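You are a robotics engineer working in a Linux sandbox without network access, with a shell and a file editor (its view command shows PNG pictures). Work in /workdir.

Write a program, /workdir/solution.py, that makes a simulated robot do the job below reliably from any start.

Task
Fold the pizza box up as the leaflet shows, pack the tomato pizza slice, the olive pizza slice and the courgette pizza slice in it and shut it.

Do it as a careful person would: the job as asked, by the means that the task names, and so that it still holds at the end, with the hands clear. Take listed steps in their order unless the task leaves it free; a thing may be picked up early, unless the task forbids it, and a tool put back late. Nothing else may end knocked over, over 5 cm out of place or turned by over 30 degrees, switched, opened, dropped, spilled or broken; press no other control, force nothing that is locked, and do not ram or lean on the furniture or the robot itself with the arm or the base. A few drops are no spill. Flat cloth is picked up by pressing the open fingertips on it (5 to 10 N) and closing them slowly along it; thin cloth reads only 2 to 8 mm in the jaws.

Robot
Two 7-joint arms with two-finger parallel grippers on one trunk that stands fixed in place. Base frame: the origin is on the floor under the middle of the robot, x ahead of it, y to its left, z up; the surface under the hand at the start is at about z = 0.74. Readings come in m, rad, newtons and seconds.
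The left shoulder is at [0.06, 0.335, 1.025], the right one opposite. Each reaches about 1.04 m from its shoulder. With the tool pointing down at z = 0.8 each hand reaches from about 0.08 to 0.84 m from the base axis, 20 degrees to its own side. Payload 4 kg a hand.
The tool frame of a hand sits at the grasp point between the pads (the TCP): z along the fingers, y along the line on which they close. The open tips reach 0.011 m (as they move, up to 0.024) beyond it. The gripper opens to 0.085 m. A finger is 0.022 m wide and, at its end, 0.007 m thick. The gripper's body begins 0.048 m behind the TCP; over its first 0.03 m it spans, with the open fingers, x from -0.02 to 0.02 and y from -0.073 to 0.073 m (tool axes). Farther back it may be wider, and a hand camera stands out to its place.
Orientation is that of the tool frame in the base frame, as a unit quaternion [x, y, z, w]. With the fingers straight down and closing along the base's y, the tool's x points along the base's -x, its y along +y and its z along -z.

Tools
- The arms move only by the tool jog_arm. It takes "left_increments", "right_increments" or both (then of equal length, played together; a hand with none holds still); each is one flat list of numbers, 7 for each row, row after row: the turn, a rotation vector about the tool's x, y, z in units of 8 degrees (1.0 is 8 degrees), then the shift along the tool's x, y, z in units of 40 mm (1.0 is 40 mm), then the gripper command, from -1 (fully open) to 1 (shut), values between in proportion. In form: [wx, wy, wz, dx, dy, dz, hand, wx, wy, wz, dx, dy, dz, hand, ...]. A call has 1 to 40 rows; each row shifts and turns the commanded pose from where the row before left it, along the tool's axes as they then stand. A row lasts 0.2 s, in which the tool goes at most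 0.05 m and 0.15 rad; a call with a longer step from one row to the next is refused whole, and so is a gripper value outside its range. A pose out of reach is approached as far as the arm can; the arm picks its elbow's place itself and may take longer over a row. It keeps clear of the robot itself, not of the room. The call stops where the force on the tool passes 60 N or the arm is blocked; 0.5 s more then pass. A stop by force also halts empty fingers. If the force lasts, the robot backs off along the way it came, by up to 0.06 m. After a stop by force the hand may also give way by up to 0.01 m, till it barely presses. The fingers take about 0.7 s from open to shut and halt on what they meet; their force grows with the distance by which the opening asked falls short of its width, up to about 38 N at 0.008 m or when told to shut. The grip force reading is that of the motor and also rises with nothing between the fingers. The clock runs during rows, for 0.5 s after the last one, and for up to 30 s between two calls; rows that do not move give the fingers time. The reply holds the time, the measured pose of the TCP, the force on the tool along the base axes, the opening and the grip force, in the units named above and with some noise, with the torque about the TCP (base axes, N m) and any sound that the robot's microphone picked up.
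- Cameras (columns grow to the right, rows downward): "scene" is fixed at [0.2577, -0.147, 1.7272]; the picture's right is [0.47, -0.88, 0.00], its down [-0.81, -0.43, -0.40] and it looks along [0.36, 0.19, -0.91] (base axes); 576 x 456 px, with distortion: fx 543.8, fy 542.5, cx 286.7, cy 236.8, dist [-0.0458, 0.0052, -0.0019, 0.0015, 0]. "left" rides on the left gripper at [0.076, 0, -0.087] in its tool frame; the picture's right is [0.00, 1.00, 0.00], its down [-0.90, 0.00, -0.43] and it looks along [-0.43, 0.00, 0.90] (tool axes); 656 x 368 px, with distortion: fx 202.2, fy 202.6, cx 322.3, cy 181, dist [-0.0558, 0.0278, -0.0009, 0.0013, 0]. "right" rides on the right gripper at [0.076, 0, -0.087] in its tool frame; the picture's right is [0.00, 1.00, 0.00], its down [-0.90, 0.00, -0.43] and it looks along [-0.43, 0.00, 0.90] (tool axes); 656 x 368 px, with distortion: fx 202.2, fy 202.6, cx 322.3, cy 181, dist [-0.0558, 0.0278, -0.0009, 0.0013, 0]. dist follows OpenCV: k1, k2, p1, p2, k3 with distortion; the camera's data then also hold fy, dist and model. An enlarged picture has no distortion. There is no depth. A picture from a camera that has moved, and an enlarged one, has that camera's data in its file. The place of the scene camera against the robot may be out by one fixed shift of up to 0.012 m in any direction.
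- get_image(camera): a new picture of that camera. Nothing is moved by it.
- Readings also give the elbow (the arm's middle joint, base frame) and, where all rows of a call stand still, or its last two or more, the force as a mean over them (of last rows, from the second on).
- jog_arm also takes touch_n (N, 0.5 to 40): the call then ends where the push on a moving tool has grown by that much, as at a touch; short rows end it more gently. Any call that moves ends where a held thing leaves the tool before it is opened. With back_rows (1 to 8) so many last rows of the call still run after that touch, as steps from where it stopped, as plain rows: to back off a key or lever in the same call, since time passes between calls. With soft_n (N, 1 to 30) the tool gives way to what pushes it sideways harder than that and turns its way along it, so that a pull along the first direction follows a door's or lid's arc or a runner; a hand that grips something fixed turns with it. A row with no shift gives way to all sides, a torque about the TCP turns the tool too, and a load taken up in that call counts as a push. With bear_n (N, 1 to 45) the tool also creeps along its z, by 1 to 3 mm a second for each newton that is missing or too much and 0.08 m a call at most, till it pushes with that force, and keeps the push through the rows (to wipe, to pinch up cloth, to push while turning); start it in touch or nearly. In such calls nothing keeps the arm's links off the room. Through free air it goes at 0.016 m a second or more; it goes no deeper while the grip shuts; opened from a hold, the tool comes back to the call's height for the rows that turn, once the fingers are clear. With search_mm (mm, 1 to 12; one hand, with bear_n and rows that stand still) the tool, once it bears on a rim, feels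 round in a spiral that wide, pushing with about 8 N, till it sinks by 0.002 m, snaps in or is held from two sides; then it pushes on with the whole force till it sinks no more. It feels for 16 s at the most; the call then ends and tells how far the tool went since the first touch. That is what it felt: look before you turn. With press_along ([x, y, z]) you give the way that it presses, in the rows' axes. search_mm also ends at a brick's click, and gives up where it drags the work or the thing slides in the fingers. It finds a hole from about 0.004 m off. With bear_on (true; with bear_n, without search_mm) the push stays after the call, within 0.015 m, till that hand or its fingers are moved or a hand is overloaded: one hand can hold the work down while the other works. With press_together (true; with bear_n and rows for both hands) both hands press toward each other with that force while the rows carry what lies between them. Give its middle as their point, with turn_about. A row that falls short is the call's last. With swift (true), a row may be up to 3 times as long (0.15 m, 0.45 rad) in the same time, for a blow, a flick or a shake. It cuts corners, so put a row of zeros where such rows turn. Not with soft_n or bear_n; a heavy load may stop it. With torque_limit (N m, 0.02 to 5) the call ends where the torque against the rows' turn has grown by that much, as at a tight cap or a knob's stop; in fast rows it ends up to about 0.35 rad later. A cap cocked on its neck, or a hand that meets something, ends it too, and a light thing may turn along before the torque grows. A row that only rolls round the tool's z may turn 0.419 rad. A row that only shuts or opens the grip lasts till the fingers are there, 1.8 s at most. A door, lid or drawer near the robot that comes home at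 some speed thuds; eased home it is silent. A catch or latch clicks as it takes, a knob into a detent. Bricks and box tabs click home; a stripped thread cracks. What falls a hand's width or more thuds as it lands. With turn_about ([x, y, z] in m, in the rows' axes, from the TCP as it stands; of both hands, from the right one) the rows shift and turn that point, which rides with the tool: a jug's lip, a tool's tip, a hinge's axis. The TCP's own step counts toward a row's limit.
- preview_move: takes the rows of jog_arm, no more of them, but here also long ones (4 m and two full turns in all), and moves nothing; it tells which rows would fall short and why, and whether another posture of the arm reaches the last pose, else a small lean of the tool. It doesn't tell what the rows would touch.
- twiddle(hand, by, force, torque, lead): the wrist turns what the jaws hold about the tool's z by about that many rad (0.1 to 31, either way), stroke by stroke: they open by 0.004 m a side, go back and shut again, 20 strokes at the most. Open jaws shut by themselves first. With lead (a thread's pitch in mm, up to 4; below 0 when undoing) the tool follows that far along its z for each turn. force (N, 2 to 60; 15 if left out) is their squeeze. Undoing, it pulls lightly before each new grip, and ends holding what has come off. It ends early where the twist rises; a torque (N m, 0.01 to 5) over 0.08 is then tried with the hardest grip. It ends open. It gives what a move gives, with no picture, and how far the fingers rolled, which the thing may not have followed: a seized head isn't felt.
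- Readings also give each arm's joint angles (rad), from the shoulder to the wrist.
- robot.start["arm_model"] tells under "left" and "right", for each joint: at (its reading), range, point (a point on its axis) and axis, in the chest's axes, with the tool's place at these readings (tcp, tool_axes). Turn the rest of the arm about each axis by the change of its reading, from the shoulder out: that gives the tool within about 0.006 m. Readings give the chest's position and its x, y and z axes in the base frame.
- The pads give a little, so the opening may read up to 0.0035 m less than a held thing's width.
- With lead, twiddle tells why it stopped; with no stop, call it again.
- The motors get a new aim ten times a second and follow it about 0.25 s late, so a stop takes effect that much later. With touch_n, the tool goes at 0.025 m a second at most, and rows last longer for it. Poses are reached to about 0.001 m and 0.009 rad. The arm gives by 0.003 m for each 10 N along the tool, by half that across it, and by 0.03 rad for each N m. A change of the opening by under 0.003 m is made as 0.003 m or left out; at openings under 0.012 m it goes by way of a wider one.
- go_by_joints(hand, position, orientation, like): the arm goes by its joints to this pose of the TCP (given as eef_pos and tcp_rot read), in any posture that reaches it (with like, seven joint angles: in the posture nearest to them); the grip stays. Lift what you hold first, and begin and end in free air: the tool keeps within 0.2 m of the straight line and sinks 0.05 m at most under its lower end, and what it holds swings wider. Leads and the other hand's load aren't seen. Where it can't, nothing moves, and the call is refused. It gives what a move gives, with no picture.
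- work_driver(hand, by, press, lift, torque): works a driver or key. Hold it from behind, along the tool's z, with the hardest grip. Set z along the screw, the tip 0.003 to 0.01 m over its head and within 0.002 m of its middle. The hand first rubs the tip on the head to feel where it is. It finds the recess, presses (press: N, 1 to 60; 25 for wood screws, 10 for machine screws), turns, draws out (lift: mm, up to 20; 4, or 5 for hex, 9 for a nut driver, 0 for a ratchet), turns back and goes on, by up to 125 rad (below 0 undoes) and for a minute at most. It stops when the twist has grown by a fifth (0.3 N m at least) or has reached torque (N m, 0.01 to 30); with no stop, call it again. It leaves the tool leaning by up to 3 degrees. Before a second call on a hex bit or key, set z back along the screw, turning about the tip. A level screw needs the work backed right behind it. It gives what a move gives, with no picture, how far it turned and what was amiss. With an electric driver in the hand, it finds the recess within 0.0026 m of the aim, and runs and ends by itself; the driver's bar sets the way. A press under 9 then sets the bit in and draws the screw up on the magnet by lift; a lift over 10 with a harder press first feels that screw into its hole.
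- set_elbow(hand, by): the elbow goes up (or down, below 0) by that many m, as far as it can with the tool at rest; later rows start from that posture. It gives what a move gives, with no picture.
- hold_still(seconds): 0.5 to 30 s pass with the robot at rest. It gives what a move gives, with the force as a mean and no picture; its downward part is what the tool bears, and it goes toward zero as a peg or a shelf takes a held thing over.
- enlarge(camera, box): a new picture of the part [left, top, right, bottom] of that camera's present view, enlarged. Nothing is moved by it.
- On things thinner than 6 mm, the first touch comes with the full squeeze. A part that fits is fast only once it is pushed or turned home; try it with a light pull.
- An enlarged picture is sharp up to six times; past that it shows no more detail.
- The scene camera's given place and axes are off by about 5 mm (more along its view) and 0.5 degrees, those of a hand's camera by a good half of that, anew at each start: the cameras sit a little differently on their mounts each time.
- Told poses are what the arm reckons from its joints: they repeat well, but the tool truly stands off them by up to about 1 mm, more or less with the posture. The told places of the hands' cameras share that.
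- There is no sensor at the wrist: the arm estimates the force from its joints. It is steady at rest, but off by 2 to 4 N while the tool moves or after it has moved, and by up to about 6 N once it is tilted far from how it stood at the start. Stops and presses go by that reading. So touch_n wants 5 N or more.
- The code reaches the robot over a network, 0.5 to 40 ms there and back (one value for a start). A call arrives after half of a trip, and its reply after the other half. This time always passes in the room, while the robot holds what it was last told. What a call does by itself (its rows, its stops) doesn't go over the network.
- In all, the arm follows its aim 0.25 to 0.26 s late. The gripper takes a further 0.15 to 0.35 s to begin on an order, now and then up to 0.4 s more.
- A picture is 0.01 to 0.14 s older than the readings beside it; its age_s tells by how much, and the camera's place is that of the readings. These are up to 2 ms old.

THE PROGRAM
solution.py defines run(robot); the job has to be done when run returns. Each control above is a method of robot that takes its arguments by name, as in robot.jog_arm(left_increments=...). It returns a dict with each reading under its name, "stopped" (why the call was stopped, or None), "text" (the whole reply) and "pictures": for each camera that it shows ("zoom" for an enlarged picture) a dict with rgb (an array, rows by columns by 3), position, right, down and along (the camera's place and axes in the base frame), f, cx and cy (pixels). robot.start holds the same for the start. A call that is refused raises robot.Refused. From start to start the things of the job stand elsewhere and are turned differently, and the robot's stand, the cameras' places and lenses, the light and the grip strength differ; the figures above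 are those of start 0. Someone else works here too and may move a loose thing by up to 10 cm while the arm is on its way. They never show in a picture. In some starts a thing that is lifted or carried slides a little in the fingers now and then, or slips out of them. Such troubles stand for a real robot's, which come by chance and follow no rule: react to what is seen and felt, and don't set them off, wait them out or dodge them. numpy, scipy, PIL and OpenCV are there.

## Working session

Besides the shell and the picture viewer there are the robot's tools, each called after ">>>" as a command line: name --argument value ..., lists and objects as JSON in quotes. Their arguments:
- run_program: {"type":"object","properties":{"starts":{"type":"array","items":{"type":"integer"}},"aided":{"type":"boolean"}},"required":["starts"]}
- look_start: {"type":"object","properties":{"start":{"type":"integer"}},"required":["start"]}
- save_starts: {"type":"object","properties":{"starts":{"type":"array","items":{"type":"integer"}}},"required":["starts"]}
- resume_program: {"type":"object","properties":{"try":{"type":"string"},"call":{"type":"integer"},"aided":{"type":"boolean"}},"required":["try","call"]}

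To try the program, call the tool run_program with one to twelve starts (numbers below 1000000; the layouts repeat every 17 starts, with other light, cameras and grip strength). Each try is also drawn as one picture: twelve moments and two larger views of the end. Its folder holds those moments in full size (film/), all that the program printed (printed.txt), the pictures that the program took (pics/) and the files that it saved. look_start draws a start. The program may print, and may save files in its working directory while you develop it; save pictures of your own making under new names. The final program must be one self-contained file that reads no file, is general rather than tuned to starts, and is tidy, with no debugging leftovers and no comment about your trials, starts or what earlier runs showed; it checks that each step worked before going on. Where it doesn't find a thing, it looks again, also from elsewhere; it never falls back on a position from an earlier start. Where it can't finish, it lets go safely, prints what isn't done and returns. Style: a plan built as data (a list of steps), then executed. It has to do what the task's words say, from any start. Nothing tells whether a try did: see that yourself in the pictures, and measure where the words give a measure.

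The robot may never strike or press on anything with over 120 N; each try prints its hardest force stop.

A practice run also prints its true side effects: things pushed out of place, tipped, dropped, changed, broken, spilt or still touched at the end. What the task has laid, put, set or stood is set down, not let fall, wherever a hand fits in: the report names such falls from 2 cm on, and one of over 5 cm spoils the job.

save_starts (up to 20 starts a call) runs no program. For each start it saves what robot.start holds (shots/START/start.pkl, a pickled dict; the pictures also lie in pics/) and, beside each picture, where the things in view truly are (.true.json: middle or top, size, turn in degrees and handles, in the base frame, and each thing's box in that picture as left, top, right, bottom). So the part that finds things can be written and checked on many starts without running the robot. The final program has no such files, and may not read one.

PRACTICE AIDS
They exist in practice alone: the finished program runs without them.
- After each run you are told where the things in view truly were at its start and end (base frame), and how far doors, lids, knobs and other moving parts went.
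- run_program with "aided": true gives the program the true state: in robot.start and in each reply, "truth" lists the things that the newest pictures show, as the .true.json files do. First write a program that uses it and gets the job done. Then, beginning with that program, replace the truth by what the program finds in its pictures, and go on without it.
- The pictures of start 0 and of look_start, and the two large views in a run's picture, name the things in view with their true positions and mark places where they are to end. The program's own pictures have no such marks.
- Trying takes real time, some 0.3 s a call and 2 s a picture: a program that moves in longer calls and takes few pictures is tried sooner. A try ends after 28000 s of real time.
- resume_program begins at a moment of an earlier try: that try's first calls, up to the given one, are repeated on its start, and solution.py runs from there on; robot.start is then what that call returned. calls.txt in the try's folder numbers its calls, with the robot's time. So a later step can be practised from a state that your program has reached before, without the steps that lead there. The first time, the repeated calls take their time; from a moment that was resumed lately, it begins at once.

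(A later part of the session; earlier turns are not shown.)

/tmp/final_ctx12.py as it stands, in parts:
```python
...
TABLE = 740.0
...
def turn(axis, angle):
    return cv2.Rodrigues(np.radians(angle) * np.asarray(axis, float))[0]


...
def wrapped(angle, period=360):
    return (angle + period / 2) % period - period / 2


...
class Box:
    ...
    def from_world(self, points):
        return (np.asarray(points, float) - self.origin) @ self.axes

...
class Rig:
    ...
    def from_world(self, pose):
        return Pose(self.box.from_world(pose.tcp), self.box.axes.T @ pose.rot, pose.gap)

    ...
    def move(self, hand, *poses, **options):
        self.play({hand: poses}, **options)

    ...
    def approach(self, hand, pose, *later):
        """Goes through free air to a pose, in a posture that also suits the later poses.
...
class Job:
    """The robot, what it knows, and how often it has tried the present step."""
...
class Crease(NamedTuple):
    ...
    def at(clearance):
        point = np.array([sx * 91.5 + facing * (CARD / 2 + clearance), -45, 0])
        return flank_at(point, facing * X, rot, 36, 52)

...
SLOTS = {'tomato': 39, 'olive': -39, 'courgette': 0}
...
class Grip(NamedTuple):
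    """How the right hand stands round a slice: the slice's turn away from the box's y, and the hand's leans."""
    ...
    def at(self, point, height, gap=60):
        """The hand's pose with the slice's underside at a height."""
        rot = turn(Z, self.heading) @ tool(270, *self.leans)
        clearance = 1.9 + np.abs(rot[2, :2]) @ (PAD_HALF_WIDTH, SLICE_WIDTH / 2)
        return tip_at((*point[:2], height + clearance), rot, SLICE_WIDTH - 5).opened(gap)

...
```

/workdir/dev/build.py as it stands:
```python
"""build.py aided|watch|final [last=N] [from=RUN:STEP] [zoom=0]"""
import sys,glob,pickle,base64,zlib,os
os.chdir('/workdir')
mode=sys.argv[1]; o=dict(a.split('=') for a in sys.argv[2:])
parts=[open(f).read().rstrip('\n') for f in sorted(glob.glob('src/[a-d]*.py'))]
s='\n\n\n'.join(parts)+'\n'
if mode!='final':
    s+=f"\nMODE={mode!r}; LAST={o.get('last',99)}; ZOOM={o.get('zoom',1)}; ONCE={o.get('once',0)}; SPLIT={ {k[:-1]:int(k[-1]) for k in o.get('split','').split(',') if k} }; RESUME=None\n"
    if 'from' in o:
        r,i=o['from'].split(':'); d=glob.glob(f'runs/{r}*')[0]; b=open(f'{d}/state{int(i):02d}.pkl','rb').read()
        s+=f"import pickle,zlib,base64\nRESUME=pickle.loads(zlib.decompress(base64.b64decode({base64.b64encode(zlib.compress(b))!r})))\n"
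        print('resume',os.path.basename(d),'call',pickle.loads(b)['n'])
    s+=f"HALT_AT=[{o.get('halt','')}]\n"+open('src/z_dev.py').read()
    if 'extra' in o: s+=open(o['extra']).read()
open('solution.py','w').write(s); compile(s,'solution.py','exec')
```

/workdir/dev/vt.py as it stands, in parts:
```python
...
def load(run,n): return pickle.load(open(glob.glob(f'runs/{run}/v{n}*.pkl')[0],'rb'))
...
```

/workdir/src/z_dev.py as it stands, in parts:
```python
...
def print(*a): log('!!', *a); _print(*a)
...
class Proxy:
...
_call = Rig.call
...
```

View /tmp/a.png

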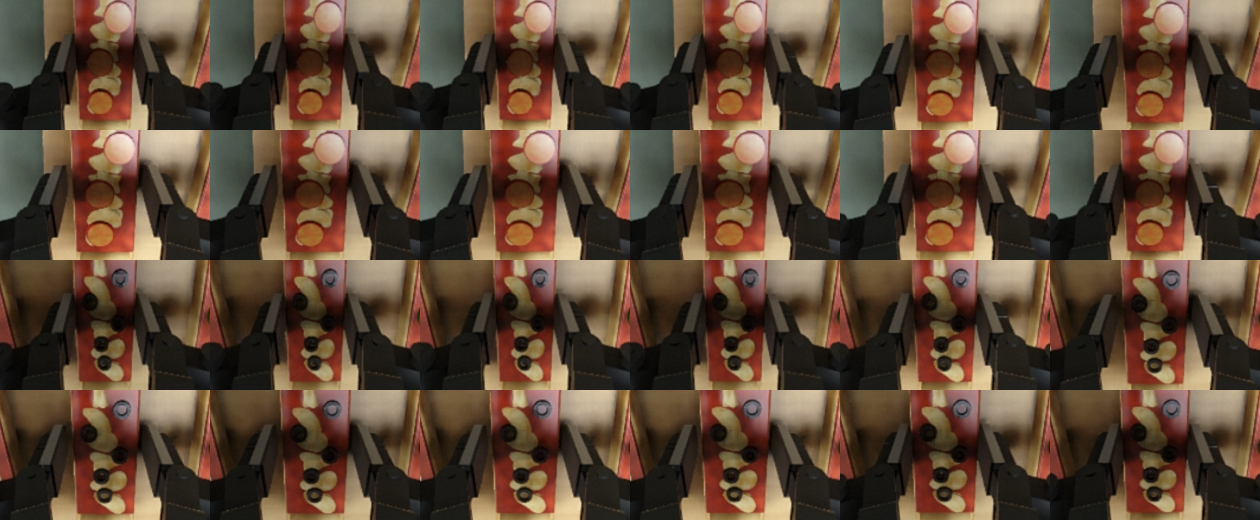

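```bash
cd /workdir; cat > dev/g5.py <<'EOF'
PROFILES = [(38.5,), (41.5, 38.5), (42.5, 39.5), (42, 39), (39.5,), (40.5,)]
def run(robot):
    proxy = Proxy(robot); job = Job(proxy); rig = job.rig; rig.call = lambda c, **k: _call(rig, c, **k)
    rng = np.random.default_rng(int(robot.start['right_eef_pos'][0] * 1e4))
    T = dict(proxy.T); job.box.origin = np.array([550., 100, TABLE]); S = []
    def do(f, *a, **k):
        t = rig.reading['clock']; st = 0
        try: f(*a, **k)
        except Halt: st = 1
        r = rig.reading; return st, r['right_opening'] * 1000, r['right_finger_force'], r['clock'] - t
    for i, kind in enumerate(SLOTS):
        t = T[kind + ' pizza slice']; c = job.box.from_world(np.array(t['centre']) * 1000 - 10 * Z); h = wrapped(t['yaw'] - 90, 180)
        c = c - turn(Z, t['yaw']) @ X * 6
        grip = Grip(h, (10, 0))
        try: rig.approach('right', grip.at(c, 110), grip.at(c, 10)); rig.move('right', grip.at(c, c[2] + 28), grip.at(c, c[2]))
        except Halt: continue
        for k in range(10):
            F = []
            for p in rng.permutation(len(PROFILES)):
                do(rig.move, 'right', grip.at(c + np.r_[rng.uniform(-1.5, 1.5, 2), 0], c[2] + rng.uniform(-.5, .5), 56))
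                _time.sleep(rng.uniform(0, .1))
                R = [do(rig.grip, 'right', ask + rng.uniform(-.05, .05)) for ask in PROFILES[p]] + [do(rig.wait, .5)]
                if R[-1][1] > PROFILES[p][-1] + 1.6 or any(r[0] for r in R): R.append(do(rig.wait, 1))
                S.append((kind, k, PROFILES[p], R)); F.append(R[-1][2]); do(rig.grip, 'right', 50)
            _pk.dump(S, open('trials.pkl', 'wb'))
            if np.mean(F) < .55: break
        do(rig.grip, 'right', 60); do(rig.move, 'right', grip.at(c, 110))
EOF
cat > dev/g5a.py <<'EOF'
import pickle,sys,glob,numpy as np,collections
A=collections.defaultdict(list)
for d in sorted(f for r in sys.argv[1:] for f in glob.glob(f'runs/{r}_*/trials.pkl')):
    S=pickle.load(open(d,'rb')); o=collections.defaultdict(str)
    for kind,k,p,R in S:
        n=len(p); gaps=[x if not isinstance(x,tuple) else x[0] for x in p]; asks=gaps+[gaps[-1]]*2
        kick=[bool(r[0] or abs(r[1]-a)>1.7 or r[2]>4.5) for r,a in zip(R,asks)]
        A[p].append((any(kick),any(kick[:n-1]),min(r[1] for r in R),R[-1][1],R[-1][2],k)); o[kind]+='K' if any(kick) else '.'
    print(d[5:-11],*o.values())
for p,v in A.items():
    v=np.array(v,float); ok=v[v[:,0]==0]
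    print(p,len(v),'kicks',int(v[:,0].sum()),'early',int(v[:,1].sum()),'min',np.sort(v[:,2])[:3].round(1),'open',np.percentile(ok[:,3],[5,50,95]).round(1),'force',np.percentile(ok[:,4],[5,50,95]).round(1))
EOF
python3 dev/build.py aided extra=dev/g5.py
```

```text
(no output)
```

>>> run_program --starts '[0,2052,5,9]' --aided true

```text
start 0: the program ran to its end; ended at 678 s after 531 calls; force stops 0; side effects: none; picture: runs/086_start0/film.png
truly, at the start (base frame, m): pizza box middle [0.581, 0.099, 0.741], turned -11.0 degrees; tomato pizza slice middle [0.662, -0.339, 0.762], turned -7.0 degrees; pizza box inside top [0.581, 0.101, 0.743], turned -11.0 degrees; olive pizza slice middle [0.676, -0.262, 0.762], turned -13.0 degrees; courgette pizza slice middle [0.69, -0.185, 0.762], turned -13.0 degrees; pizza box left side middle [0.466, 0.122, 0.741], turned to 0.0 degrees (shut 90.0, open 0.0); pizza box left back ear middle [0.487, 0.227, 0.741], turned to 0.0 degrees (shut 90.0, open 0.0); pizza box back wall middle [0.602, 0.204, 0.741], turned to -0.0 degrees (shut 90.0, open 0.0); pizza board middle [0.676, -0.262, 0.746], turned -10.0 degrees; pizza box left front ear middle [0.445, 0.016, 0.741], turned to -0.0 degrees (shut 90.0, open 0.0); pizza box front wall middle [0.56, -0.006, 0.741], turned to -0.0 degrees (shut 90.0, open 0.0); pizza box left lid wing middle [0.517, 0.328, 0.741], turned to 0.0 degrees (shut 90.0, open 0.0); pizza box inner wall middle [0.549, -0.062, 0.741], turned to -0.0 degrees (shut 90.0, open 0.0); pizza box lid middle [0.621, 0.304, 0.741], turned to 0.0 degrees (shut 90.0, open 0.0); pizza box right side middle [0.696, 0.076, 0.741], turned to 0.0 degrees (shut 90.0, open 0.0); pizza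 box wall top middle [0.554, -0.034, 0.741], turned to -0.0 degrees (shut 90.0, open 0.0)
truly, at the end (base frame, m): pizza box middle [0.581, 0.099, 0.741], turned -11.0 degrees; tomato pizza slice middle [0.662, -0.339, 0.762], turned -7.0 degrees; pizza box inside top [0.581, 0.101, 0.743], turned -11.0 degrees; olive pizza slice middle [0.675, -0.262, 0.762], turned -13.0 degrees; courgette pizza slice middle [0.69, -0.183, 0.762], turned -13.0 degrees; pizza board middle [0.676, -0.262, 0.746], turned -10.0 degrees; pizza box right front ear middle [0.674, -0.029, 0.741], turned to -0.0 degrees (shut 90.0, open 0.0); pizza box inner wall middle [0.549, -0.062, 0.741], turned to -0.0 degrees (shut 90.0, open 0.0); pizza box wall top middle [0.554, -0.034, 0.741], turned to -0.0 degrees (shut 90.0, open 0.0); pizza box front wall middle [0.56, -0.006, 0.741], turned to -0.0 degrees (shut 90.0, open 0.0); pizza box left side middle [0.466, 0.122, 0.741], turned to 0.0 degrees (shut 90.0, open 0.0); pizza box left back ear middle [0.487, 0.227, 0.741], turned to 0.0 degrees (shut 90.0, open 0.0); pizza box right side middle [0.696, 0.076, 0.741], turned to 0.0 degrees (shut 90.0, open 0.0); pizza box back wall middle [0.602, 0.204, 0.741], turned to -0.0 degrees (shut 90.0, open 0.0); pizza box left front ear middle [0.445, 0.016, 0.741], turned to -0.0 degrees (shut 90.0, open 0.0); pizza box left lid wing middle [0.517, 0.328, 0.741], turned to 0.0 degrees (shut 90.0, open 0.0)
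truly, parts that move: pizza box left side turns from 90 (shut) to 0 (open) degrees: 0 at the start, 0 to 0 on the way, 0 at the end; pizza box left back ear turns from 90 (shut) to 0 (open) degrees: 0 at the start, 0 to 0 on the way, 0 at the end; pizza box back wall turns from 90 (shut) to 0 (open) degrees: -0 at the start, -0 to -0 on the way, -0 at the end; pizza box left front ear turns from 90 (shut) to 0 (open) degrees: -0 at the start, -0 to -0 on the way, -0 at the end; pizza box front wall turns from 90 (shut) to 0 (open) degrees: -0 at the start, -0 to -0 on the way, -0 at the end; pizza box left lid wing turns from 90 (shut) to 0 (open) degrees: 0 at the start, 0 to 0 on the way, 0 at the end; pizza box inner wall turns from 90 (shut) to 0 (open) degrees: -0 at the start, -0 to -0 on the way, -0 at the end; pizza box lid turns from 90 (shut) to 0 (open) degrees: 0 at the start, 0 to 0 on the way, 0 at the end

start 2052: the program ran to its end; ended at 604 s after 456 calls; force stops 0; side effects: none; picture: runs/086_start2052/film.png
truly, at the start (base frame, m): pizza box middle [0.636, 0.193, 0.741], turned 19.0 degrees; tomato pizza slice middle [0.658, -0.135, 0.762], turned -179.0 degrees; pizza box inside top [0.635, 0.195, 0.743], turned 19.0 degrees; olive pizza slice middle [0.655, -0.213, 0.762], turned 175.0 degrees; courgette pizza slice middle [0.653, -0.291, 0.762], turned 175.0 degrees; pizza box left side middle [0.525, 0.155, 0.741], turned to 0.0 degrees (shut 90.0, open 0.0); pizza box left back ear middle [0.49, 0.256, 0.741], turned to 0.0 degrees (shut 90.0, open 0.0); pizza board middle [0.655, -0.213, 0.746], turned 178.0 degrees; pizza box left front ear middle [0.56, 0.053, 0.741], turned to -0.0 degrees (shut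 90.0, open 0.0); pizza box left lid wing middle [0.465, 0.359, 0.741], turned to 0.0 degrees (shut 90.0, open 0.0); pizza box back wall middle [0.601, 0.294, 0.741], turned to -0.0 degrees (shut 90.0, open 0.0); pizza box front wall middle [0.671, 0.092, 0.741], turned to -0.0 degrees (shut 90.0, open 0.0); pizza box wall top middle [0.68, 0.064, 0.741], turned to -0.0 degrees (shut 90.0, open 0.0); pizza box lid middle [0.567, 0.391, 0.741], turned to 0.0 degrees (shut 90.0, open 0.0); pizza box inner wall middle [0.69, 0.037, 0.741], turned to -0.0 degrees (shut 90.0, open 0.0); pizza box right side middle [0.746, 0.231, 0.741], turned to 0.0 degrees (shut 90.0, open 0.0)
truly, at the end (base frame, m): pizza box middle [0.636, 0.193, 0.741], turned 19.0 degrees; tomato pizza slice middle [0.663, -0.135, 0.762], turned -179.0 degrees; pizza box inside top [0.635, 0.195, 0.743], turned 19.0 degrees; olive pizza slice middle [0.653, -0.212, 0.762], turned 175.0 degrees; courgette pizza slice middle [0.651, -0.291, 0.762], turned 175.0 degrees; pizza board middle [0.655, -0.213, 0.746], turned 178.0 degrees; pizza box left side middle [0.525, 0.155, 0.741], turned to 0.0 degrees (shut 90.0, open 0.0); pizza box left back ear middle [0.49, 0.256, 0.741], turned to 0.0 degrees (shut 90.0, open 0.0); pizza box left front ear middle [0.56, 0.053, 0.741], turned to -0.0 degrees (shut 90.0, open 0.0); pizza box inner wall middle [0.69, 0.037, 0.741], turned to -0.0 degrees (shut 90.0, open 0.0); pizza box left lid wing middle [0.465, 0.359, 0.741], turned to 0.0 degrees (shut 90.0, open 0.0); pizza box back wall middle [0.601, 0.294, 0.741], turned to -0.0 degrees (shut 90.0, open 0.0); pizza box wall top middle [0.68, 0.064, 0.741], turned to -0.0 degrees (shut 90.0, open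 0.0); pizza box front wall middle [0.671, 0.092, 0.741], turned to -0.0 degrees (shut 90.0, open 0.0); pizza box lid middle [0.567, 0.391, 0.741], turned to 0.0 degrees (shut 90.0, open 0.0); pizza box right side middle [0.746, 0.231, 0.741], turned to 0.0 degrees (shut 90.0, open 0.0)
truly, parts that move: pizza box left side turns from 90 (shut) to 0 (open) degrees: 0 at the start, 0 to 0 on the way, 0 at the end; pizza box left back ear turns from 90 (shut) to 0 (open) degrees: 0 at the start, 0 to 0 on the way, 0 at the end; pizza box left front ear turns from 90 (shut) to 0 (open) degrees: -0 at the start, -0 to -0 on the way, -0 at the end; pizza box left lid wing turns from 90 (shut) to 0 (open) degrees: 0 at the start, 0 to 0 on the way, 0 at the end; pizza box back wall turns from 90 (shut) to 0 (open) degrees: -0 at the start, -0 to -0 on the way, -0 at the end; pizza box front wall turns from 90 (shut) to 0 (open) degrees: -0 at the start, -0 to -0 on the way, -0 at the end; pizza box wall top turns from 90 (shut) to 0 (open) degrees: -0 at the start, -0 to -0 on the way, -0 at the end; pizza box lid turns from 90 (shut) to 0 (open) degrees: 0 at the start, 0 to 0 on the way, 0 at the end

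start 5: the program ran to its end; ended at 458 s after 369 calls; force stops 0; side effects: none; picture: runs/086_start5/film.png
truly, at the start (base frame, m): pizza box middle [0.617, 0.17, 0.741], turned -30.0 degrees; tomato pizza slice middle [0.596, -0.093, 0.762], turned -169.0 degrees; pizza box inside top [0.618, 0.172, 0.743], turned -30.0 degrees; olive pizza slice middle [0.607, -0.17, 0.762], turned -175.0 degrees; courgette pizza slice middle [0.617, -0.247, 0.762], turned -176.0 degrees; pizza board middle [0.607, -0.17, 0.746], turned -172.0 degrees; pizza box left side middle [0.515, 0.228, 0.741], turned to 0.0 degrees (shut 90.0, open 0.0); pizza box left front ear middle [0.462, 0.135, 0.741], turned to -0.0 degrees (shut 90.0, open 0.0); pizza box left back ear middle [0.568, 0.321, 0.741], turned to 0.0 degrees (shut 90.0, open 0.0); pizza box front wall middle [0.564, 0.077, 0.741], turned to -0.0 degrees (shut 90.0, open 0.0); pizza box wall top middle [0.55, 0.052, 0.741], turned to -0.0 degrees (shut 90.0, open 0.0); pizza box back wall middle [0.67, 0.263, 0.741], turned to -0.0 degrees (shut 90.0, open 0.0); pizza box inner wall middle [0.536, 0.027, 0.741], turned to -0.0 degrees (shut 90.0, open 0.0); pizza box right side middle [0.719, 0.112, 0.741], turned to 0.0 degrees (shut 90.0, open 0.0); pizza box left lid wing middle [0.63, 0.408, 0.741], turned to 0.0 degrees (shut 90.0, open 0.0); pizza box right front ear middle [0.666, 0.019, 0.741], turned to -0.0 degrees (shut 90.0, open 0.0)
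truly, at the end (base frame, m): pizza box middle [0.617, 0.17, 0.741], turned -30.0 degrees; tomato pizza slice middle [0.598, -0.091, 0.762], turned -169.0 degrees; pizza box inside top [0.618, 0.172, 0.743], turned -30.0 degrees; olive pizza slice middle [0.607, -0.169, 0.762], turned -175.0 degrees; courgette pizza slice middle [0.618, -0.246, 0.762], turned -176.0 degrees; pizza board middle [0.607, -0.17, 0.746], turned -172.0 degrees; pizza box right front ear middle [0.666, 0.019, 0.741], turned to -0.0 degrees (shut 90.0, open 0.0); pizza box left side middle [0.515, 0.228, 0.741], turned to 0.0 degrees (shut 90.0, open 0.0); pizza box inner wall middle [0.536, 0.027, 0.741], turned to -0.0 degrees (shut 90.0, open 0.0); pizza box left front ear middle [0.462, 0.135, 0.741], turned to -0.0 degrees (shut 90.0, open 0.0); pizza box wall top middle [0.55, 0.052, 0.741], turned to -0.0 degrees (shut 90.0, open 0.0); pizza box left back ear middle [0.568, 0.321, 0.741], turned to 0.0 degrees (shut 90.0, open 0.0); pizza box front wall middle [0.564, 0.077, 0.741], turned to -0.0 degrees (shut 90.0, open 0.0); pizza box back wall middle [0.67, 0.263, 0.741], turned to -0.0 degrees (shut 90.0, open 0.0); pizza box right side middle [0.719, 0.112, 0.741], turned to 0.0 degrees (shut 90.0, open 0.0); pizza box left lid wing middle [0.63, 0.408, 0.741], turned to 0.0 degrees (shut 90.0, open 0.0)
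truly, parts that move: pizza box left side turns from 90 (shut) to 0 (open) degrees: 0 at the start, 0 to 0 on the way, 0 at the end; pizza box left front ear turns from 90 (shut) to 0 (open) degrees: -0 at the start, -0 to -0 on the way, -0 at the end; pizza box left back ear turns from 90 (shut) to 0 (open) degrees: 0 at the start, 0 to 0 on the way, 0 at the end; pizza box front wall turns from 90 (shut) to 0 (open) degrees: -0 at the start, -0 to -0 on the way, -0 at the end; pizza box wall top turns from 90 (shut) to 0 (open) degrees: -0 at the start, -0 to -0 on the way, -0 at the end; pizza box back wall turns from 90 (shut) to 0 (open) degrees: -0 at the start, -0 to -0 on the way, -0 at the end; pizza box inner wall turns from 90 (shut) to 0 (open) degrees: -0 at the start, -0 to -0 on the way, -0 at the end; pizza box right side turns from 90 (shut) to 0 (open) degrees: 0 at the start, 0 to 0 on the way, 0 at the end

start 9: the program ran to its end; ended at 288 s after 232 calls; force stops 0; side effects: none; picture: runs/086_start9/film.png
truly, at the start (base frame, m): pizza box middle [0.557, 0.192, 0.741], turned -17.0 degrees; tomato pizza slice middle [0.415, -0.247, 0.762], turned -28.0 degrees; pizza box inside top [0.557, 0.193, 0.743], turned -17.0 degrees; olive pizza slice middle [0.455, -0.18, 0.762], turned -34.0 degrees; courgette pizza slice middle [0.495, -0.113, 0.762], turned -34.0 degrees; pizza board middle [0.455, -0.18, 0.746], turned -31.0 degrees; pizza box left side middle [0.444, 0.225, 0.741], turned to 0.0 degrees (shut 90.0, open 0.0); pizza box left front ear middle [0.414, 0.122, 0.741], turned to -0.0 degrees (shut 90.0, open 0.0); pizza box left back ear middle [0.475, 0.327, 0.741], turned to 0.0 degrees (shut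 90.0, open 0.0); pizza box front wall middle [0.526, 0.089, 0.741], turned to -0.0 degrees (shut 90.0, open 0.0); pizza box wall top middle [0.518, 0.061, 0.741], turned to -0.0 degrees (shut 90.0, open 0.0); pizza box inner wall middle [0.51, 0.034, 0.741], turned to -0.0 degrees (shut 90.0, open 0.0); pizza box back wall middle [0.587, 0.295, 0.741], turned to -0.0 degrees (shut 90.0, open 0.0); pizza box left lid wing middle [0.515, 0.426, 0.741], turned to 0.0 degrees (shut 90.0, open 0.0); pizza box right side middle [0.669, 0.158, 0.741], turned to 0.0 degrees (shut 90.0, open 0.0); pizza box right front ear middle [0.638, 0.055, 0.741], turned to -0.0 degrees (shut 90.0, open 0.0)
truly, at the end (base frame, m): pizza box middle [0.557, 0.192, 0.741], turned -17.0 degrees; tomato pizza slice middle [0.414, -0.245, 0.762], turned -28.0 degrees; pizza box inside top [0.557, 0.193, 0.743], turned -17.0 degrees; olive pizza slice middle [0.453, -0.181, 0.762], turned -34.0 degrees; courgette pizza slice middle [0.495, -0.113, 0.762], turned -34.0 degrees; pizza board middle [0.455, -0.18, 0.746], turned -31.0 degrees; pizza box inner wall middle [0.51, 0.034, 0.741], turned to -0.0 degrees (shut 90.0, open 0.0); pizza box wall top middle [0.518, 0.061, 0.741], turned to -0.0 degrees (shut 90.0, open 0.0); pizza box front wall middle [0.526, 0.089, 0.741], turned to -0.0 degrees (shut 90.0, open 0.0); pizza box right front ear middle [0.638, 0.055, 0.741], turned to -0.0 degrees (shut 90.0, open 0.0); pizza box left front ear middle [0.414, 0.122, 0.741], turned to -0.0 degrees (shut 90.0, open 0.0); pizza box left side middle [0.444, 0.225, 0.741], turned to 0.0 degrees (shut 90.0, open 0.0); pizza box right side middle [0.669, 0.158, 0.741], turned to 0.0 degrees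 (shut 90.0, open 0.0); pizza box left back ear middle [0.475, 0.327, 0.741], turned to 0.0 degrees (shut 90.0, open 0.0); pizza box back wall middle [0.587, 0.295, 0.741], turned to -0.0 degrees (shut 90.0, open 0.0); box leaflet middle [0.826, 0.122, 0.873], turned -96.0 degrees
truly, parts that move: pizza box left side turns from 90 (shut) to 0 (open) degrees: 0 at the start, 0 to 0 on the way, 0 at the end; pizza box left front ear turns from 90 (shut) to 0 (open) degrees: -0 at the start, -0 to -0 on the way, -0 at the end; pizza box left back ear turns from 90 (shut) to 0 (open) degrees: 0 at the start, 0 to 0 on the way, 0 at the end; pizza box front wall turns from 90 (shut) to 0 (open) degrees: -0 at the start, -0 to -0 on the way, -0 at the end; pizza box wall top turns from 90 (shut) to 0 (open) degrees: -0 at the start, -0 to -0 on the way, -0 at the end; pizza box inner wall turns from 90 (shut) to 0 (open) degrees: -0 at the start, -0 to -0 on the way, -0 at the end; pizza box back wall turns from 90 (shut) to 0 (open) degrees: -0 at the start, -0 to -0 on the way, -0 at the end; pizza box left lid wing turns from 90 (shut) to 0 (open) degrees: 0 at the start, 0 to 0 on the way, 0 at the end
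```

```bash
cd /workdir; python3 dev/g5a.py 086
```

```text
086_start0 .........K........ .............K.....K...K..K......... K.KK..............K...................................K..K.K
086_start2052 .......K....K.K.K.K.K....K...K...KK..........K.............. ........K... ..K..........K....K.....
086_start5 ..K...K....................K....K... .......K...................... .K.K.K......
086_start9 ........K.....K... .KK............... ......K.....
(38.5,) 56 kicks 17 early 0 min [32.5 36.9 37.2] open [37.5 38.7 39.3] force [0.4 1.2 2.7]
(42, 39) 56 kicks 8 early 0 min [36.9 37.4 37.7] open [38.2 39.3 39.7] force [0.2 0.9 1.7]
(42.5, 39.5) 56 kicks 6 early 0 min [36.3 36.6 37.4] open [38.5 40.  40.2] force [0.  0.8 1.4]
(39.5,) 56 kicks 3 early 0 min [38.4 38.5 38.7] open [39.2 40.  40.3] force [0.1 0.7 1.5]
(41.5, 38.5) 56 kicks 6 early 0 min [36.6 36.9 37.2] open [37.3 38.7 39.3] force [0.4 1.2 2.3]
(40.5,) 56 kicks 0 early 0 min [38.9 39.1 39.3] open [40.1 40.8 41.3] force [0.  0.3 1.3]
```

```bash
cd /workdir; python3 dev/build.py final; cmp solution.py /tmp/final_ctx12.py && echo "final build restored"; python3 - <<'EOF'
import pickle,glob,numpy as np
for d in sorted(glob.glob('runs/086_*/trials.pkl')):
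    S=pickle.load(open(d,'rb'))
    for kind in ('tomato','olive','courgette'):
        s=[x for x in S if x[0]==kind]
        # slice width estimate over time: opening + force/0.42
        w=[R[-1][1]+R[-1][2]/.42 for _,_,p,R in s]
        o=[]
        for i,(_,k,p,R) in enumerate(s):
            asks=list(p)+[p[-1]]*2
            if any(r[0] or abs(r[1]-a)>1.7 or r[2]>4.5 for r,a in zip(R,asks)):
                drop=np.mean(w[max(i-4,0):i] or [42.6])-np.mean(w[i:i+4])
                r=R[len(p)-1]; o.append(f"{'>'.join(map(str,p))}[{r[1]:.0f}/{r[2]:.0f}{'!'*r[0]}]{drop:+.1f}")
        print(d[9:-11],kind[:3],f'w {np.mean(w[:3]):.1f}->{np.mean(w[-4:]):.1f}',*o)
EOF
```

```text
final build restored
start0 tom w 41.9->40.3 42.5>39.5[37/19]+2.8
start0 oli w 42.5->40.0 42.5>39.5[37/4]-0.4 42>39[38/5]-0.1 42.5>39.5[37/3]-0.2 41.5>38.5[39/0!]+2.5
start0 cou w 42.9->41.5 42>39[38/5]-0.2 39.5[40/0!]+2.2 42.5>39.5[36/0]+1.1 38.5[39/1!]+0.9 41.5>38.5[37/17]+0.8 38.5[39/0!]-1.2 42>39[40/0!]-2.2
start2052 tom w 42.3->41.9 38.5[41/0!]+0.4 38.5[39/2!]-0.3 41.5>38.5[43/0]+0.6 42>39[42/2!]+0.5 41.5>38.5[42/0!]-0.0 38.5[39/1!]-0.3 38.5[38/1!]+0.4 42>39[49/0]-0.3 38.5[39/1!]+0.9 41.5>38.5[39/1]+0.5 42.5>39.5[38/5]-4.2
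start2052 oli w 41.9->40.6 38.5[40/0!]+1.3
start2052 cou w 41.9->40.6 38.5[42/2!]+0.5 42>39[49/0]+0.1 39.5[40/1!]+1.5
start5 tom w 41.0->40.2 38.5[39/0!]+0.7 38.5[48/0!]-0.2 38.5[39/1]-3.2 38.5[38/0!]+0.9
start5 oli w 42.3->40.3 38.5[37/19]+0.2
start5 cou w 43.5->40.1 42>39[37/3]+0.5 39.5[47/1!]+2.4 38.5[38/0!]+2.4
start9 tom w 42.3->40.1 42.5>39.5[38/6]-1.7 38.5[38/0!]+2.6
start9 oli w 41.4->40.5 42>39[44/2!]+2.5 41.5>38.5[38/8]+2.7
start9 cou w 43.4->40.5 38.5[39/1!]+1.8
```

```bash
cd /workdir; cmp solution.py /tmp/final_ctx12.py && echo same; wc solution.py; ls runs | tail -5; grep -n "squeeze_gently" -A45 src/d_steps.py | sed -n 1,140p
```

```text
same
 1883 10582 85431 solution.py
085_start0
086_start0
086_start2052
086_start5
086_start9
501:def squeeze_gently(rig):
502-    """Closes the fingers on a slice no more than it takes to hold it, since it dents. Gives their opening."""
503-    for pinch in (3.5, 4, 4.7):
504-        with suppress(Halt):
505-            rig.grip('right', SLICE_WIDTH - pinch)
506-        rig.wait(1)
507-        if feels_slice(rig):
508-            return SLICE_WIDTH - pinch
509-        release(rig)
510-    raise Halt('no slice is felt between the fingers')
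511-
512-
513-def release(rig):
514-    with suppress(Halt):
515-        rig.grip('right', SLICE_WIDTH + 2)
516-
517-
518-def carry(job, *poses, **options):
519-    """Moves a slice. The robot stops when it feels the light grip change; if the slice is still there, it goes on."""
520-    for pose in poses:
521-        for stops_left in range(4, -1, -1):
522-            try:
523-                job.rig.move('right', pose, **options)
524-                break
525-            except Halt:
526-                if not (stops_left and job.rig.felt_slip()):
527-                    raise
528-                job.eyes.slip()
529-
530-
531-def set_down(job, pose):
532-    """Lowers a slice to a pose, or onto whatever it meets before."""
533-    with suppress(Halt):
534-        carry(job, pose, step=5, touch_n=8)
535-
536-
537-def pick_slice(job, kind):
538-    """Puts the open fingers round a slice. Gives its centre and the grip."""
539-    rig = job.rig
540-    centre, grip = hover_over_slice(job, kind)
541-    rig.move('right', grip.at(centre, centre[2] + 45))
542-    if not job.eyes.still_lies(centre, grip.heading):
543-        job.eyes.loose = []
544-        raise Halt(f'the {kind} slice has been moved')
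545-    gap = SLICE_WIDTH + (5 if over_base(centre) else 18)
546-    rig.move('right', grip.at(centre, centre[2] + 28, gap))
--
555:    square, gap = grip.turned(0), squeeze_gently(rig)
556-    try:
557-        eyes.note_grip()
558-        carry(job, grip.at(centre, 28 if over_base(centre) else 40, gap), step=10)
559-        slid = eyes.slip()
560-        if not over_base(centre):
561-            clear_of_box = [grip.at((centre[0], -165), 40, gap)] if centre[1] > -165 else []
562-            carry(job, *clear_of_box, square.at((x, -165), 40, gap), step=20, swing=0.1)
563-            slid = eyes.slip()
564-            carry(job, square.at((x, -150 - slid), 66, gap), square.at((x, 2 - slid), 66, gap), step=25)
565-        carry(job, square.at((x, 2 - slid), 28, gap), step=15, swing=0.1)
566-        set_down(job, square.at((x, 2 - eyes.slip()), CARD + 0.5, gap))
567-    except Halt:
568-        eyes.loose = []
569-        if feels_slice(rig):
570-            put_back(job, grip.at(centre, centre[2] + 0.5, gap))
571-        raise
572-    finally:
573-        release(rig)
574-    rig.move('right', rig.aimed('right').backed(60), step=15)
575-    rig.move('right', OVER_BOX)
576-
577-
578-def put_back(job, pose):
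579-    """Returns a slice that is badly held to the pose at which it was picked up."""
580-    rig, now = job.rig, job.rig.aimed('right')
581-    height = 75 if (now.tip[1] > -140) != over_base(pose.tip) else now.tip[2]
582-    for next_pose in (now.raised(height - now.tip[2]), pose.raised(height - pose.tip[2])):
583-        with suppress(Halt):
584-            rig.move('right', next_pose, step=15, swing=0.1)
585-    with suppress(Halt):
586-        rig.move('right', pose, step=5, touch_n=8)
587-
588-
589-def make_room(job):
590-    """Opens the fingers between the two outer slices, which pushes them apart for the third."""
591-    rig, rot = job.rig, tool(270, SLICE_LEAN)
592-    between, middle = tip_at((np.mean(outer_slices(job)), 2, 8), rot), tip_at((0, 2, 8), rot)
593-    stand_by(job, 'right', OVER_BOX.opened(0), between)
594-    rig.move('right', between.raised(60), between.raised(22))
595-    rig.move('right', between, step=5, touch_n=10)
596-    with suppress(Halt):
597-        rig.move('right', *[middle.opened(gap) for gap in arc(14, 46 + 3 * job.attempt, 9)])
598-        rig.wait(0.5)
599-    rig.grip('right', 32)
600-    rig.move('right', middle.opened(32).raised(60), OVER_BOX)
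```

```bash
cd /workdir; cat dev/g3.py; echo ------; cat dev/g5.py; echo -----; cat dev/g5a.py; echo ----; cat dev/build.py
```

```text
def run(robot):
    proxy = Proxy(robot); job = Job(proxy); rig = job.rig; rig.call = lambda c, **k: _call(rig, c, **k)
    rng = np.random.default_rng(int(robot.start['right_eef_pos'][0] * 1e4))
    T = dict(proxy.T); job.box.origin = np.array([550., 100, TABLE])
    def do(f, *a, **k):
        t = rig.reading['clock']; st = ''
        try: f(*a, **k)
        except Halt: st = '!'
        r = rig.reading; return st, r['right_opening'] * 1000, r['right_finger_force'], r['clock'] - t
    def meas():
        v = np.mean([do(rig.wait, .5)[1:3] for _ in range(3)], 0); return f'{v[0]:.1f}/{v[1]:.1f}'
    P = [(60, 38), (60, 38.5), (60, 39)]
    first = int(rng.integers(len(P)))
    for i, kind in enumerate(SLOTS):
        t = T[kind + ' pizza slice']; c = job.box.from_world(np.array(t['centre']) * 1000 - 10 * Z); h = wrapped(t['yaw'] - 90, 180)
        c = c - turn(Z, t['yaw']) @ X * 6
        grip = Grip(h, (10, 0))
        try: rig.approach('right', grip.at(c, 110), grip.at(c, 10)); rig.move('right', grip.at(c, c[2] + 28), grip.at(c, c[2]))
        except Halt: continue
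        wide, ask = P[(first + i) % len(P)]; o = f'{kind[:3]} {wide} {ask}:'; base = None
        for k in range(45):
            _time.sleep(rng.uniform(0, .1))
            st, op, f, dt = do(rig.grip, 'right', ask)
            if st or f > 5 or dt > 1.85 or op > ask + 2 or op < ask - 2.5: o += f' base {base} kick#{k} {op:.1f}/{f}{st}({dt:.1f})'; break
            if base is None: base = meas()
            do(rig.grip, 'right', wide)
        else: do(rig.grip, 'right', ask); o += ' nokick'
        do(rig.wait, 1); o += ' after ' + meas()
        def rel():
            t = proxy.T[kind + ' pizza slice']; s = rig.sensed('right'); return np.r_[(np.array(t['centre']) * 1000 - s.tcp) @ s.rot, t['tilt']]
        proxy.get_image(camera='right'); r0 = rel(); o += ' carry '
        g2 = grip.turned(h * .5); c2 = c + (0, -40, 0)
        for pose, opt in ((grip.at(c, 40, ask), dict(step=10)), (g2.at(c2, 40, ask), dict(step=20, swing=.1)), (g2.at(c2, 66, ask), dict(step=25)), (grip.at(c, 66, ask), dict(step=25, swing=.1)), (grip.at(c, 36, ask), dict(step=15))):
            for _ in range(5):
                st = do(rig.move, 'right', pose, **opt)[0]; o += st or '.'
                if not st: break
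        proxy.get_image(camera='right'); o += ' slid ' + _f(rel() - r0)
        for _ in range(5):
            st = do(rig.move, 'right', grip.at(c, c[2] + .5, ask), step=5, touch_n=8)[0]; o += st or '.'
            if not st: break
        do(rig.grip, 'right', 60); do(rig.move, 'right', grip.at(c, 110))
        log(o); _print(o)
------
PROFILES = [(38.5,), (41.5, 38.5), (42.5, 39.5), (42, 39), (39.5,), (40.5,)]
def run(robot):
    proxy = Proxy(robot); job = Job(proxy); rig = job.rig; rig.call = lambda c, **k: _call(rig, c, **k)
    rng = np.random.default_rng(int(robot.start['right_eef_pos'][0] * 1e4))
    T = dict(proxy.T); job.box.origin = np.array([550., 100, TABLE]); S = []
    def do(f, *a, **k):
        t = rig.reading['clock']; st = 0
        try: f(*a, **k)
        except Halt: st = 1
        r = rig.reading; return st, r['right_opening'] * 1000, r['right_finger_force'], r['clock'] - t
    for i, kind in enumerate(SLOTS):
        t = T[kind + ' pizza slice']; c = job.box.from_world(np.array(t['centre']) * 1000 - 10 * Z); h = wrapped(t['yaw'] - 90, 180)
        c = c - turn(Z, t['yaw']) @ X * 6
        grip = Grip(h, (10, 0))
        try: rig.approach('right', grip.at(c, 110), grip.at(c, 10)); rig.move('right', grip.at(c, c[2] + 28), grip.at(c, c[2]))
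        except Halt: continue
        for k in range(10):
            F = []
            for p in rng.permutation(len(PROFILES)):
                do(rig.move, 'right', grip.at(c + np.r_[rng.uniform(-1.5, 1.5, 2), 0], c[2] + rng.uniform(-.5, .5), 56))
                _time.sleep(rng.uniform(0, .1))
                R = [do(rig.grip, 'right', ask + rng.uniform(-.05, .05)) for ask in PROFILES[p]] + [do(rig.wait, .5)]
                if R[-1][1] > PROFILES[p][-1] + 1.6 or any(r[0] for r in R): R.append(do(rig.wait, 1))
                S.append((kind, k, PROFILES[p], R)); F.append(R[-1][2]); do(rig.grip, 'right', 50)
            _pk.dump(S, open('trials.pkl', 'wb'))
            if np.mean(F) < .55: break
        do(rig.grip, 'right', 60); do(rig.move, 'right', grip.at(c, 110))
-----
import pickle,sys,glob,numpy as np,collections
A=collections.defaultdict(list)
for d in sorted(f for r in sys.argv[1:] for f in glob.glob(f'runs/{r}_*/trials.pkl')):
    S=pickle.load(open(d,'rb')); o=collections.defaultdict(str)
    for kind,k,p,R in S:
        n=len(p); gaps=[x if not isinstance(x,tuple) else x[0] for x in p]; asks=gaps+[gaps[-1]]*2
        kick=[bool(r[0] or abs(r[1]-a)>1.7 or r[2]>4.5) for r,a in zip(R,asks)]
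        A[p].append((any(kick),any(kick[:n-1]),min(r[1] for r in R),R[-1][1],R[-1][2],k)); o[kind]+='K' if any(kick) else '.'
    print(d[5:-11],*o.values())
for p,v in A.items():
    v=np.array(v,float); ok=v[v[:,0]==0]
    print(p,len(v),'kicks',int(v[:,0].sum()),'early',int(v[:,1].sum()),'min',np.sort(v[:,2])[:3].round(1),'open',np.percentile(ok[:,3],[5,50,95]).round(1),'force',np.percentile(ok[:,4],[5,50,95]).round(1))
----
"""build.py aided|watch|final [last=N] [from=RUN:STEP] [zoom=0]"""
import sys,glob,pickle,base64,zlib,os
os.chdir('/workdir')
mode=sys.argv[1]; o=dict(a.split('=') for a in sys.argv[2:])
parts=[open(f).read().rstrip('\n') for f in sorted(glob.glob('src/[a-d]*.py'))]
s='\n\n\n'.join(parts)+'\n'
if mode!='final':
    s+=f"\nMODE={mode!r}; LAST={o.get('last',99)}; ZOOM={o.get('zoom',1)}; ONCE={o.get('once',0)}; SPLIT={ {k[:-1]:int(k[-1]) for k in o.get('split','').split(',') if k} }; RESUME=None\n"
    if 'from' in o:
        r,i=o['from'].split(':'); d=glob.glob(f'runs/{r}*')[0]; b=open(f'{d}/state{int(i):02d}.pkl','rb').read()
        s+=f"import pickle,zlib,base64\nRESUME=pickle.loads(zlib.decompress(base64.b64decode({base64.b64encode(zlib.compress(b))!r})))\n"
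        print('resume',os.path.basename(d),'call',pickle.loads(b)['n'])
    s+=f"HALT_AT=[{o.get('halt','')}]\n"+open('src/z_dev.py').read()
    if 'extra' in o: s+=open(o['extra']).read()
open('solution.py','w').write(s); compile(s,'solution.py','exec')
```

```bash
cd /workdir; sed -n 425,556p src/d_steps.py
```

```text
def lie_of(job, piece):
    """A slice's centre in the box frame, and its turn away from the box's y."""
    return job.box.from_world(piece.centre), wrapped(piece.yaw - job.box.yaw - 90, 180)


def in_slot(job, piece, kind):
    (x, y, _), heading = lie_of(job, piece)
    return abs(x - 1.3 * SLOTS[kind]) < 19 and abs(y - 2) < 30 and abs(heading) < 14


def spot_slice(job, kind):
    """The slice to pack next: one that lies askew in the box, or else the loose one that is most like its kind."""
    eyes = job.eyes
    earlier = list(SLOTS)[:list(SLOTS).index(kind)]
    for piece in eyes.packed():
        if not any(in_slot(job, piece, other) for other in earlier):
            return piece
    for x, y in SEARCH_PLACES:
        if eyes.loose:
            break
        with suppress(Halt):
            job.look_from('right', job.rig.from_world(tip_at((x, y, TABLE + 190), tool(270), 60)))
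            eyes.loose = eyes.loose_in(eyes.view('right'))
    if not eyes.loose:
        raise Halt(f'the {kind} slice is not to be seen')
    return max(eyes.loose, key=lambda piece: piece.likeness[kind])


def hover_over_slice(job, kind):
    """Goes over the slice, and follows it until a look from there finds it below. Gives its centre and the grip."""
    rig, eyes, piece = job.rig, job.eyes, spot_slice(job, kind)

    def way(grip):
        return [grip.at(centre, 110), grip.at(centre, 10), grip.turned(grip.heading / 2).at(centre * 0.9, 40),
                grip.turned(0).at((SLOTS[kind], 2), 70)]

    def ease(grip):
        travel, _ = rig.posture('right', way(grip))
        return min(travel, 0.3) - abs(grip.heading) / 900 - GRIP_LEANS.index(grip.leans) / 12

    for look in range(4):
        centre, heading = lie_of(job, piece)
        grip = max((Grip(option, leans) for option in (heading, heading - np.copysign(180, heading))
                    for leans in GRIP_LEANS), key=ease)
        stand_by(job, 'right', *way(grip))
        view = eyes.view('right')
        seen = find_slices(view, job.box, piece.centre) if eyes.inside(piece) else eyes.loose_in(view, piece.centre)
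        if look == 0 and not eyes.inside(piece):
            piece = max(seen, key=lambda other: other.likeness[kind], default=piece)
        if not seen:
            break
        piece = min(seen, key=lambda other, place=piece.centre: np.linalg.norm(other.centre - place))
        now, turned = lie_of(job, piece)
        if np.linalg.norm(now - centre) < 20:
            eyes.loose = [other for other in seen if other is not piece and not eyes.inside(other)]
            return now, grip.turned(grip.heading + wrapped(turned - heading, 180))
    eyes.loose = []
    raise Halt(f'the {kind} slice is not where it was')


def outer_slices(job):
    """Where the slices beside the box's side walls lie across it."""
    places = [lie_of(job, piece)[0][0] for piece in job.eyes.packed()]
    return min(places, default=0), max(places, default=0)


def feels_slice(rig):
    """Whether the right fingers press on something. The force is slight, so several readings are averaged."""
    forces = []
    for _ in range(4):
        rig.wait(0.5)
        forces.append(rig.squeeze('right'))
    return np.mean(forces) > 0.6


def squeeze_gently(rig):
    """Closes the fingers on a slice no more than it takes to hold it, since it dents. Gives their opening."""
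    for pinch in (3.5, 4, 4.7):
        with suppress(Halt):
            rig.grip('right', SLICE_WIDTH - pinch)
        rig.wait(1)
        if feels_slice(rig):
            return SLICE_WIDTH - pinch
        release(rig)
    raise Halt('no slice is felt between the fingers')


def release(rig):
    with suppress(Halt):
        rig.grip('right', SLICE_WIDTH + 2)


def carry(job, *poses, **options):
    """Moves a slice. The robot stops when it feels the light grip change; if the slice is still there, it goes on."""
    for pose in poses:
        for stops_left in range(4, -1, -1):
            try:
                job.rig.move('right', pose, **options)
                break
            except Halt:
                if not (stops_left and job.rig.felt_slip()):
                    raise
                job.eyes.slip()


def set_down(job, pose):
    """Lowers a slice to a pose, or onto whatever it meets before."""
    with suppress(Halt):
        carry(job, pose, step=5, touch_n=8)


def pick_slice(job, kind):
    """Puts the open fingers round a slice. Gives its centre and the grip."""
    rig = job.rig
    centre, grip = hover_over_slice(job, kind)
    rig.move('right', grip.at(centre, centre[2] + 45))
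    if not job.eyes.still_lies(centre, grip.heading):
        job.eyes.loose = []
        raise Halt(f'the {kind} slice has been moved')
    gap = SLICE_WIDTH + (5 if over_base(centre) else 18)
    rig.move('right', grip.at(centre, centre[2] + 28, gap))
    rig.move('right', grip.at(centre, centre[2], gap), step=5, touch_n=8)
    return centre, grip


def pack_slice(job, kind):
    """Carries a slice low over the table to the box, over the front wall, and sets it down inside."""
    rig, eyes, x = job.rig, job.eyes, SLOTS[kind] or np.mean(outer_slices(job))
    centre, grip = pick_slice(job, kind)
    square, gap = grip.turned(0), squeeze_gently(rig)
    try:
```

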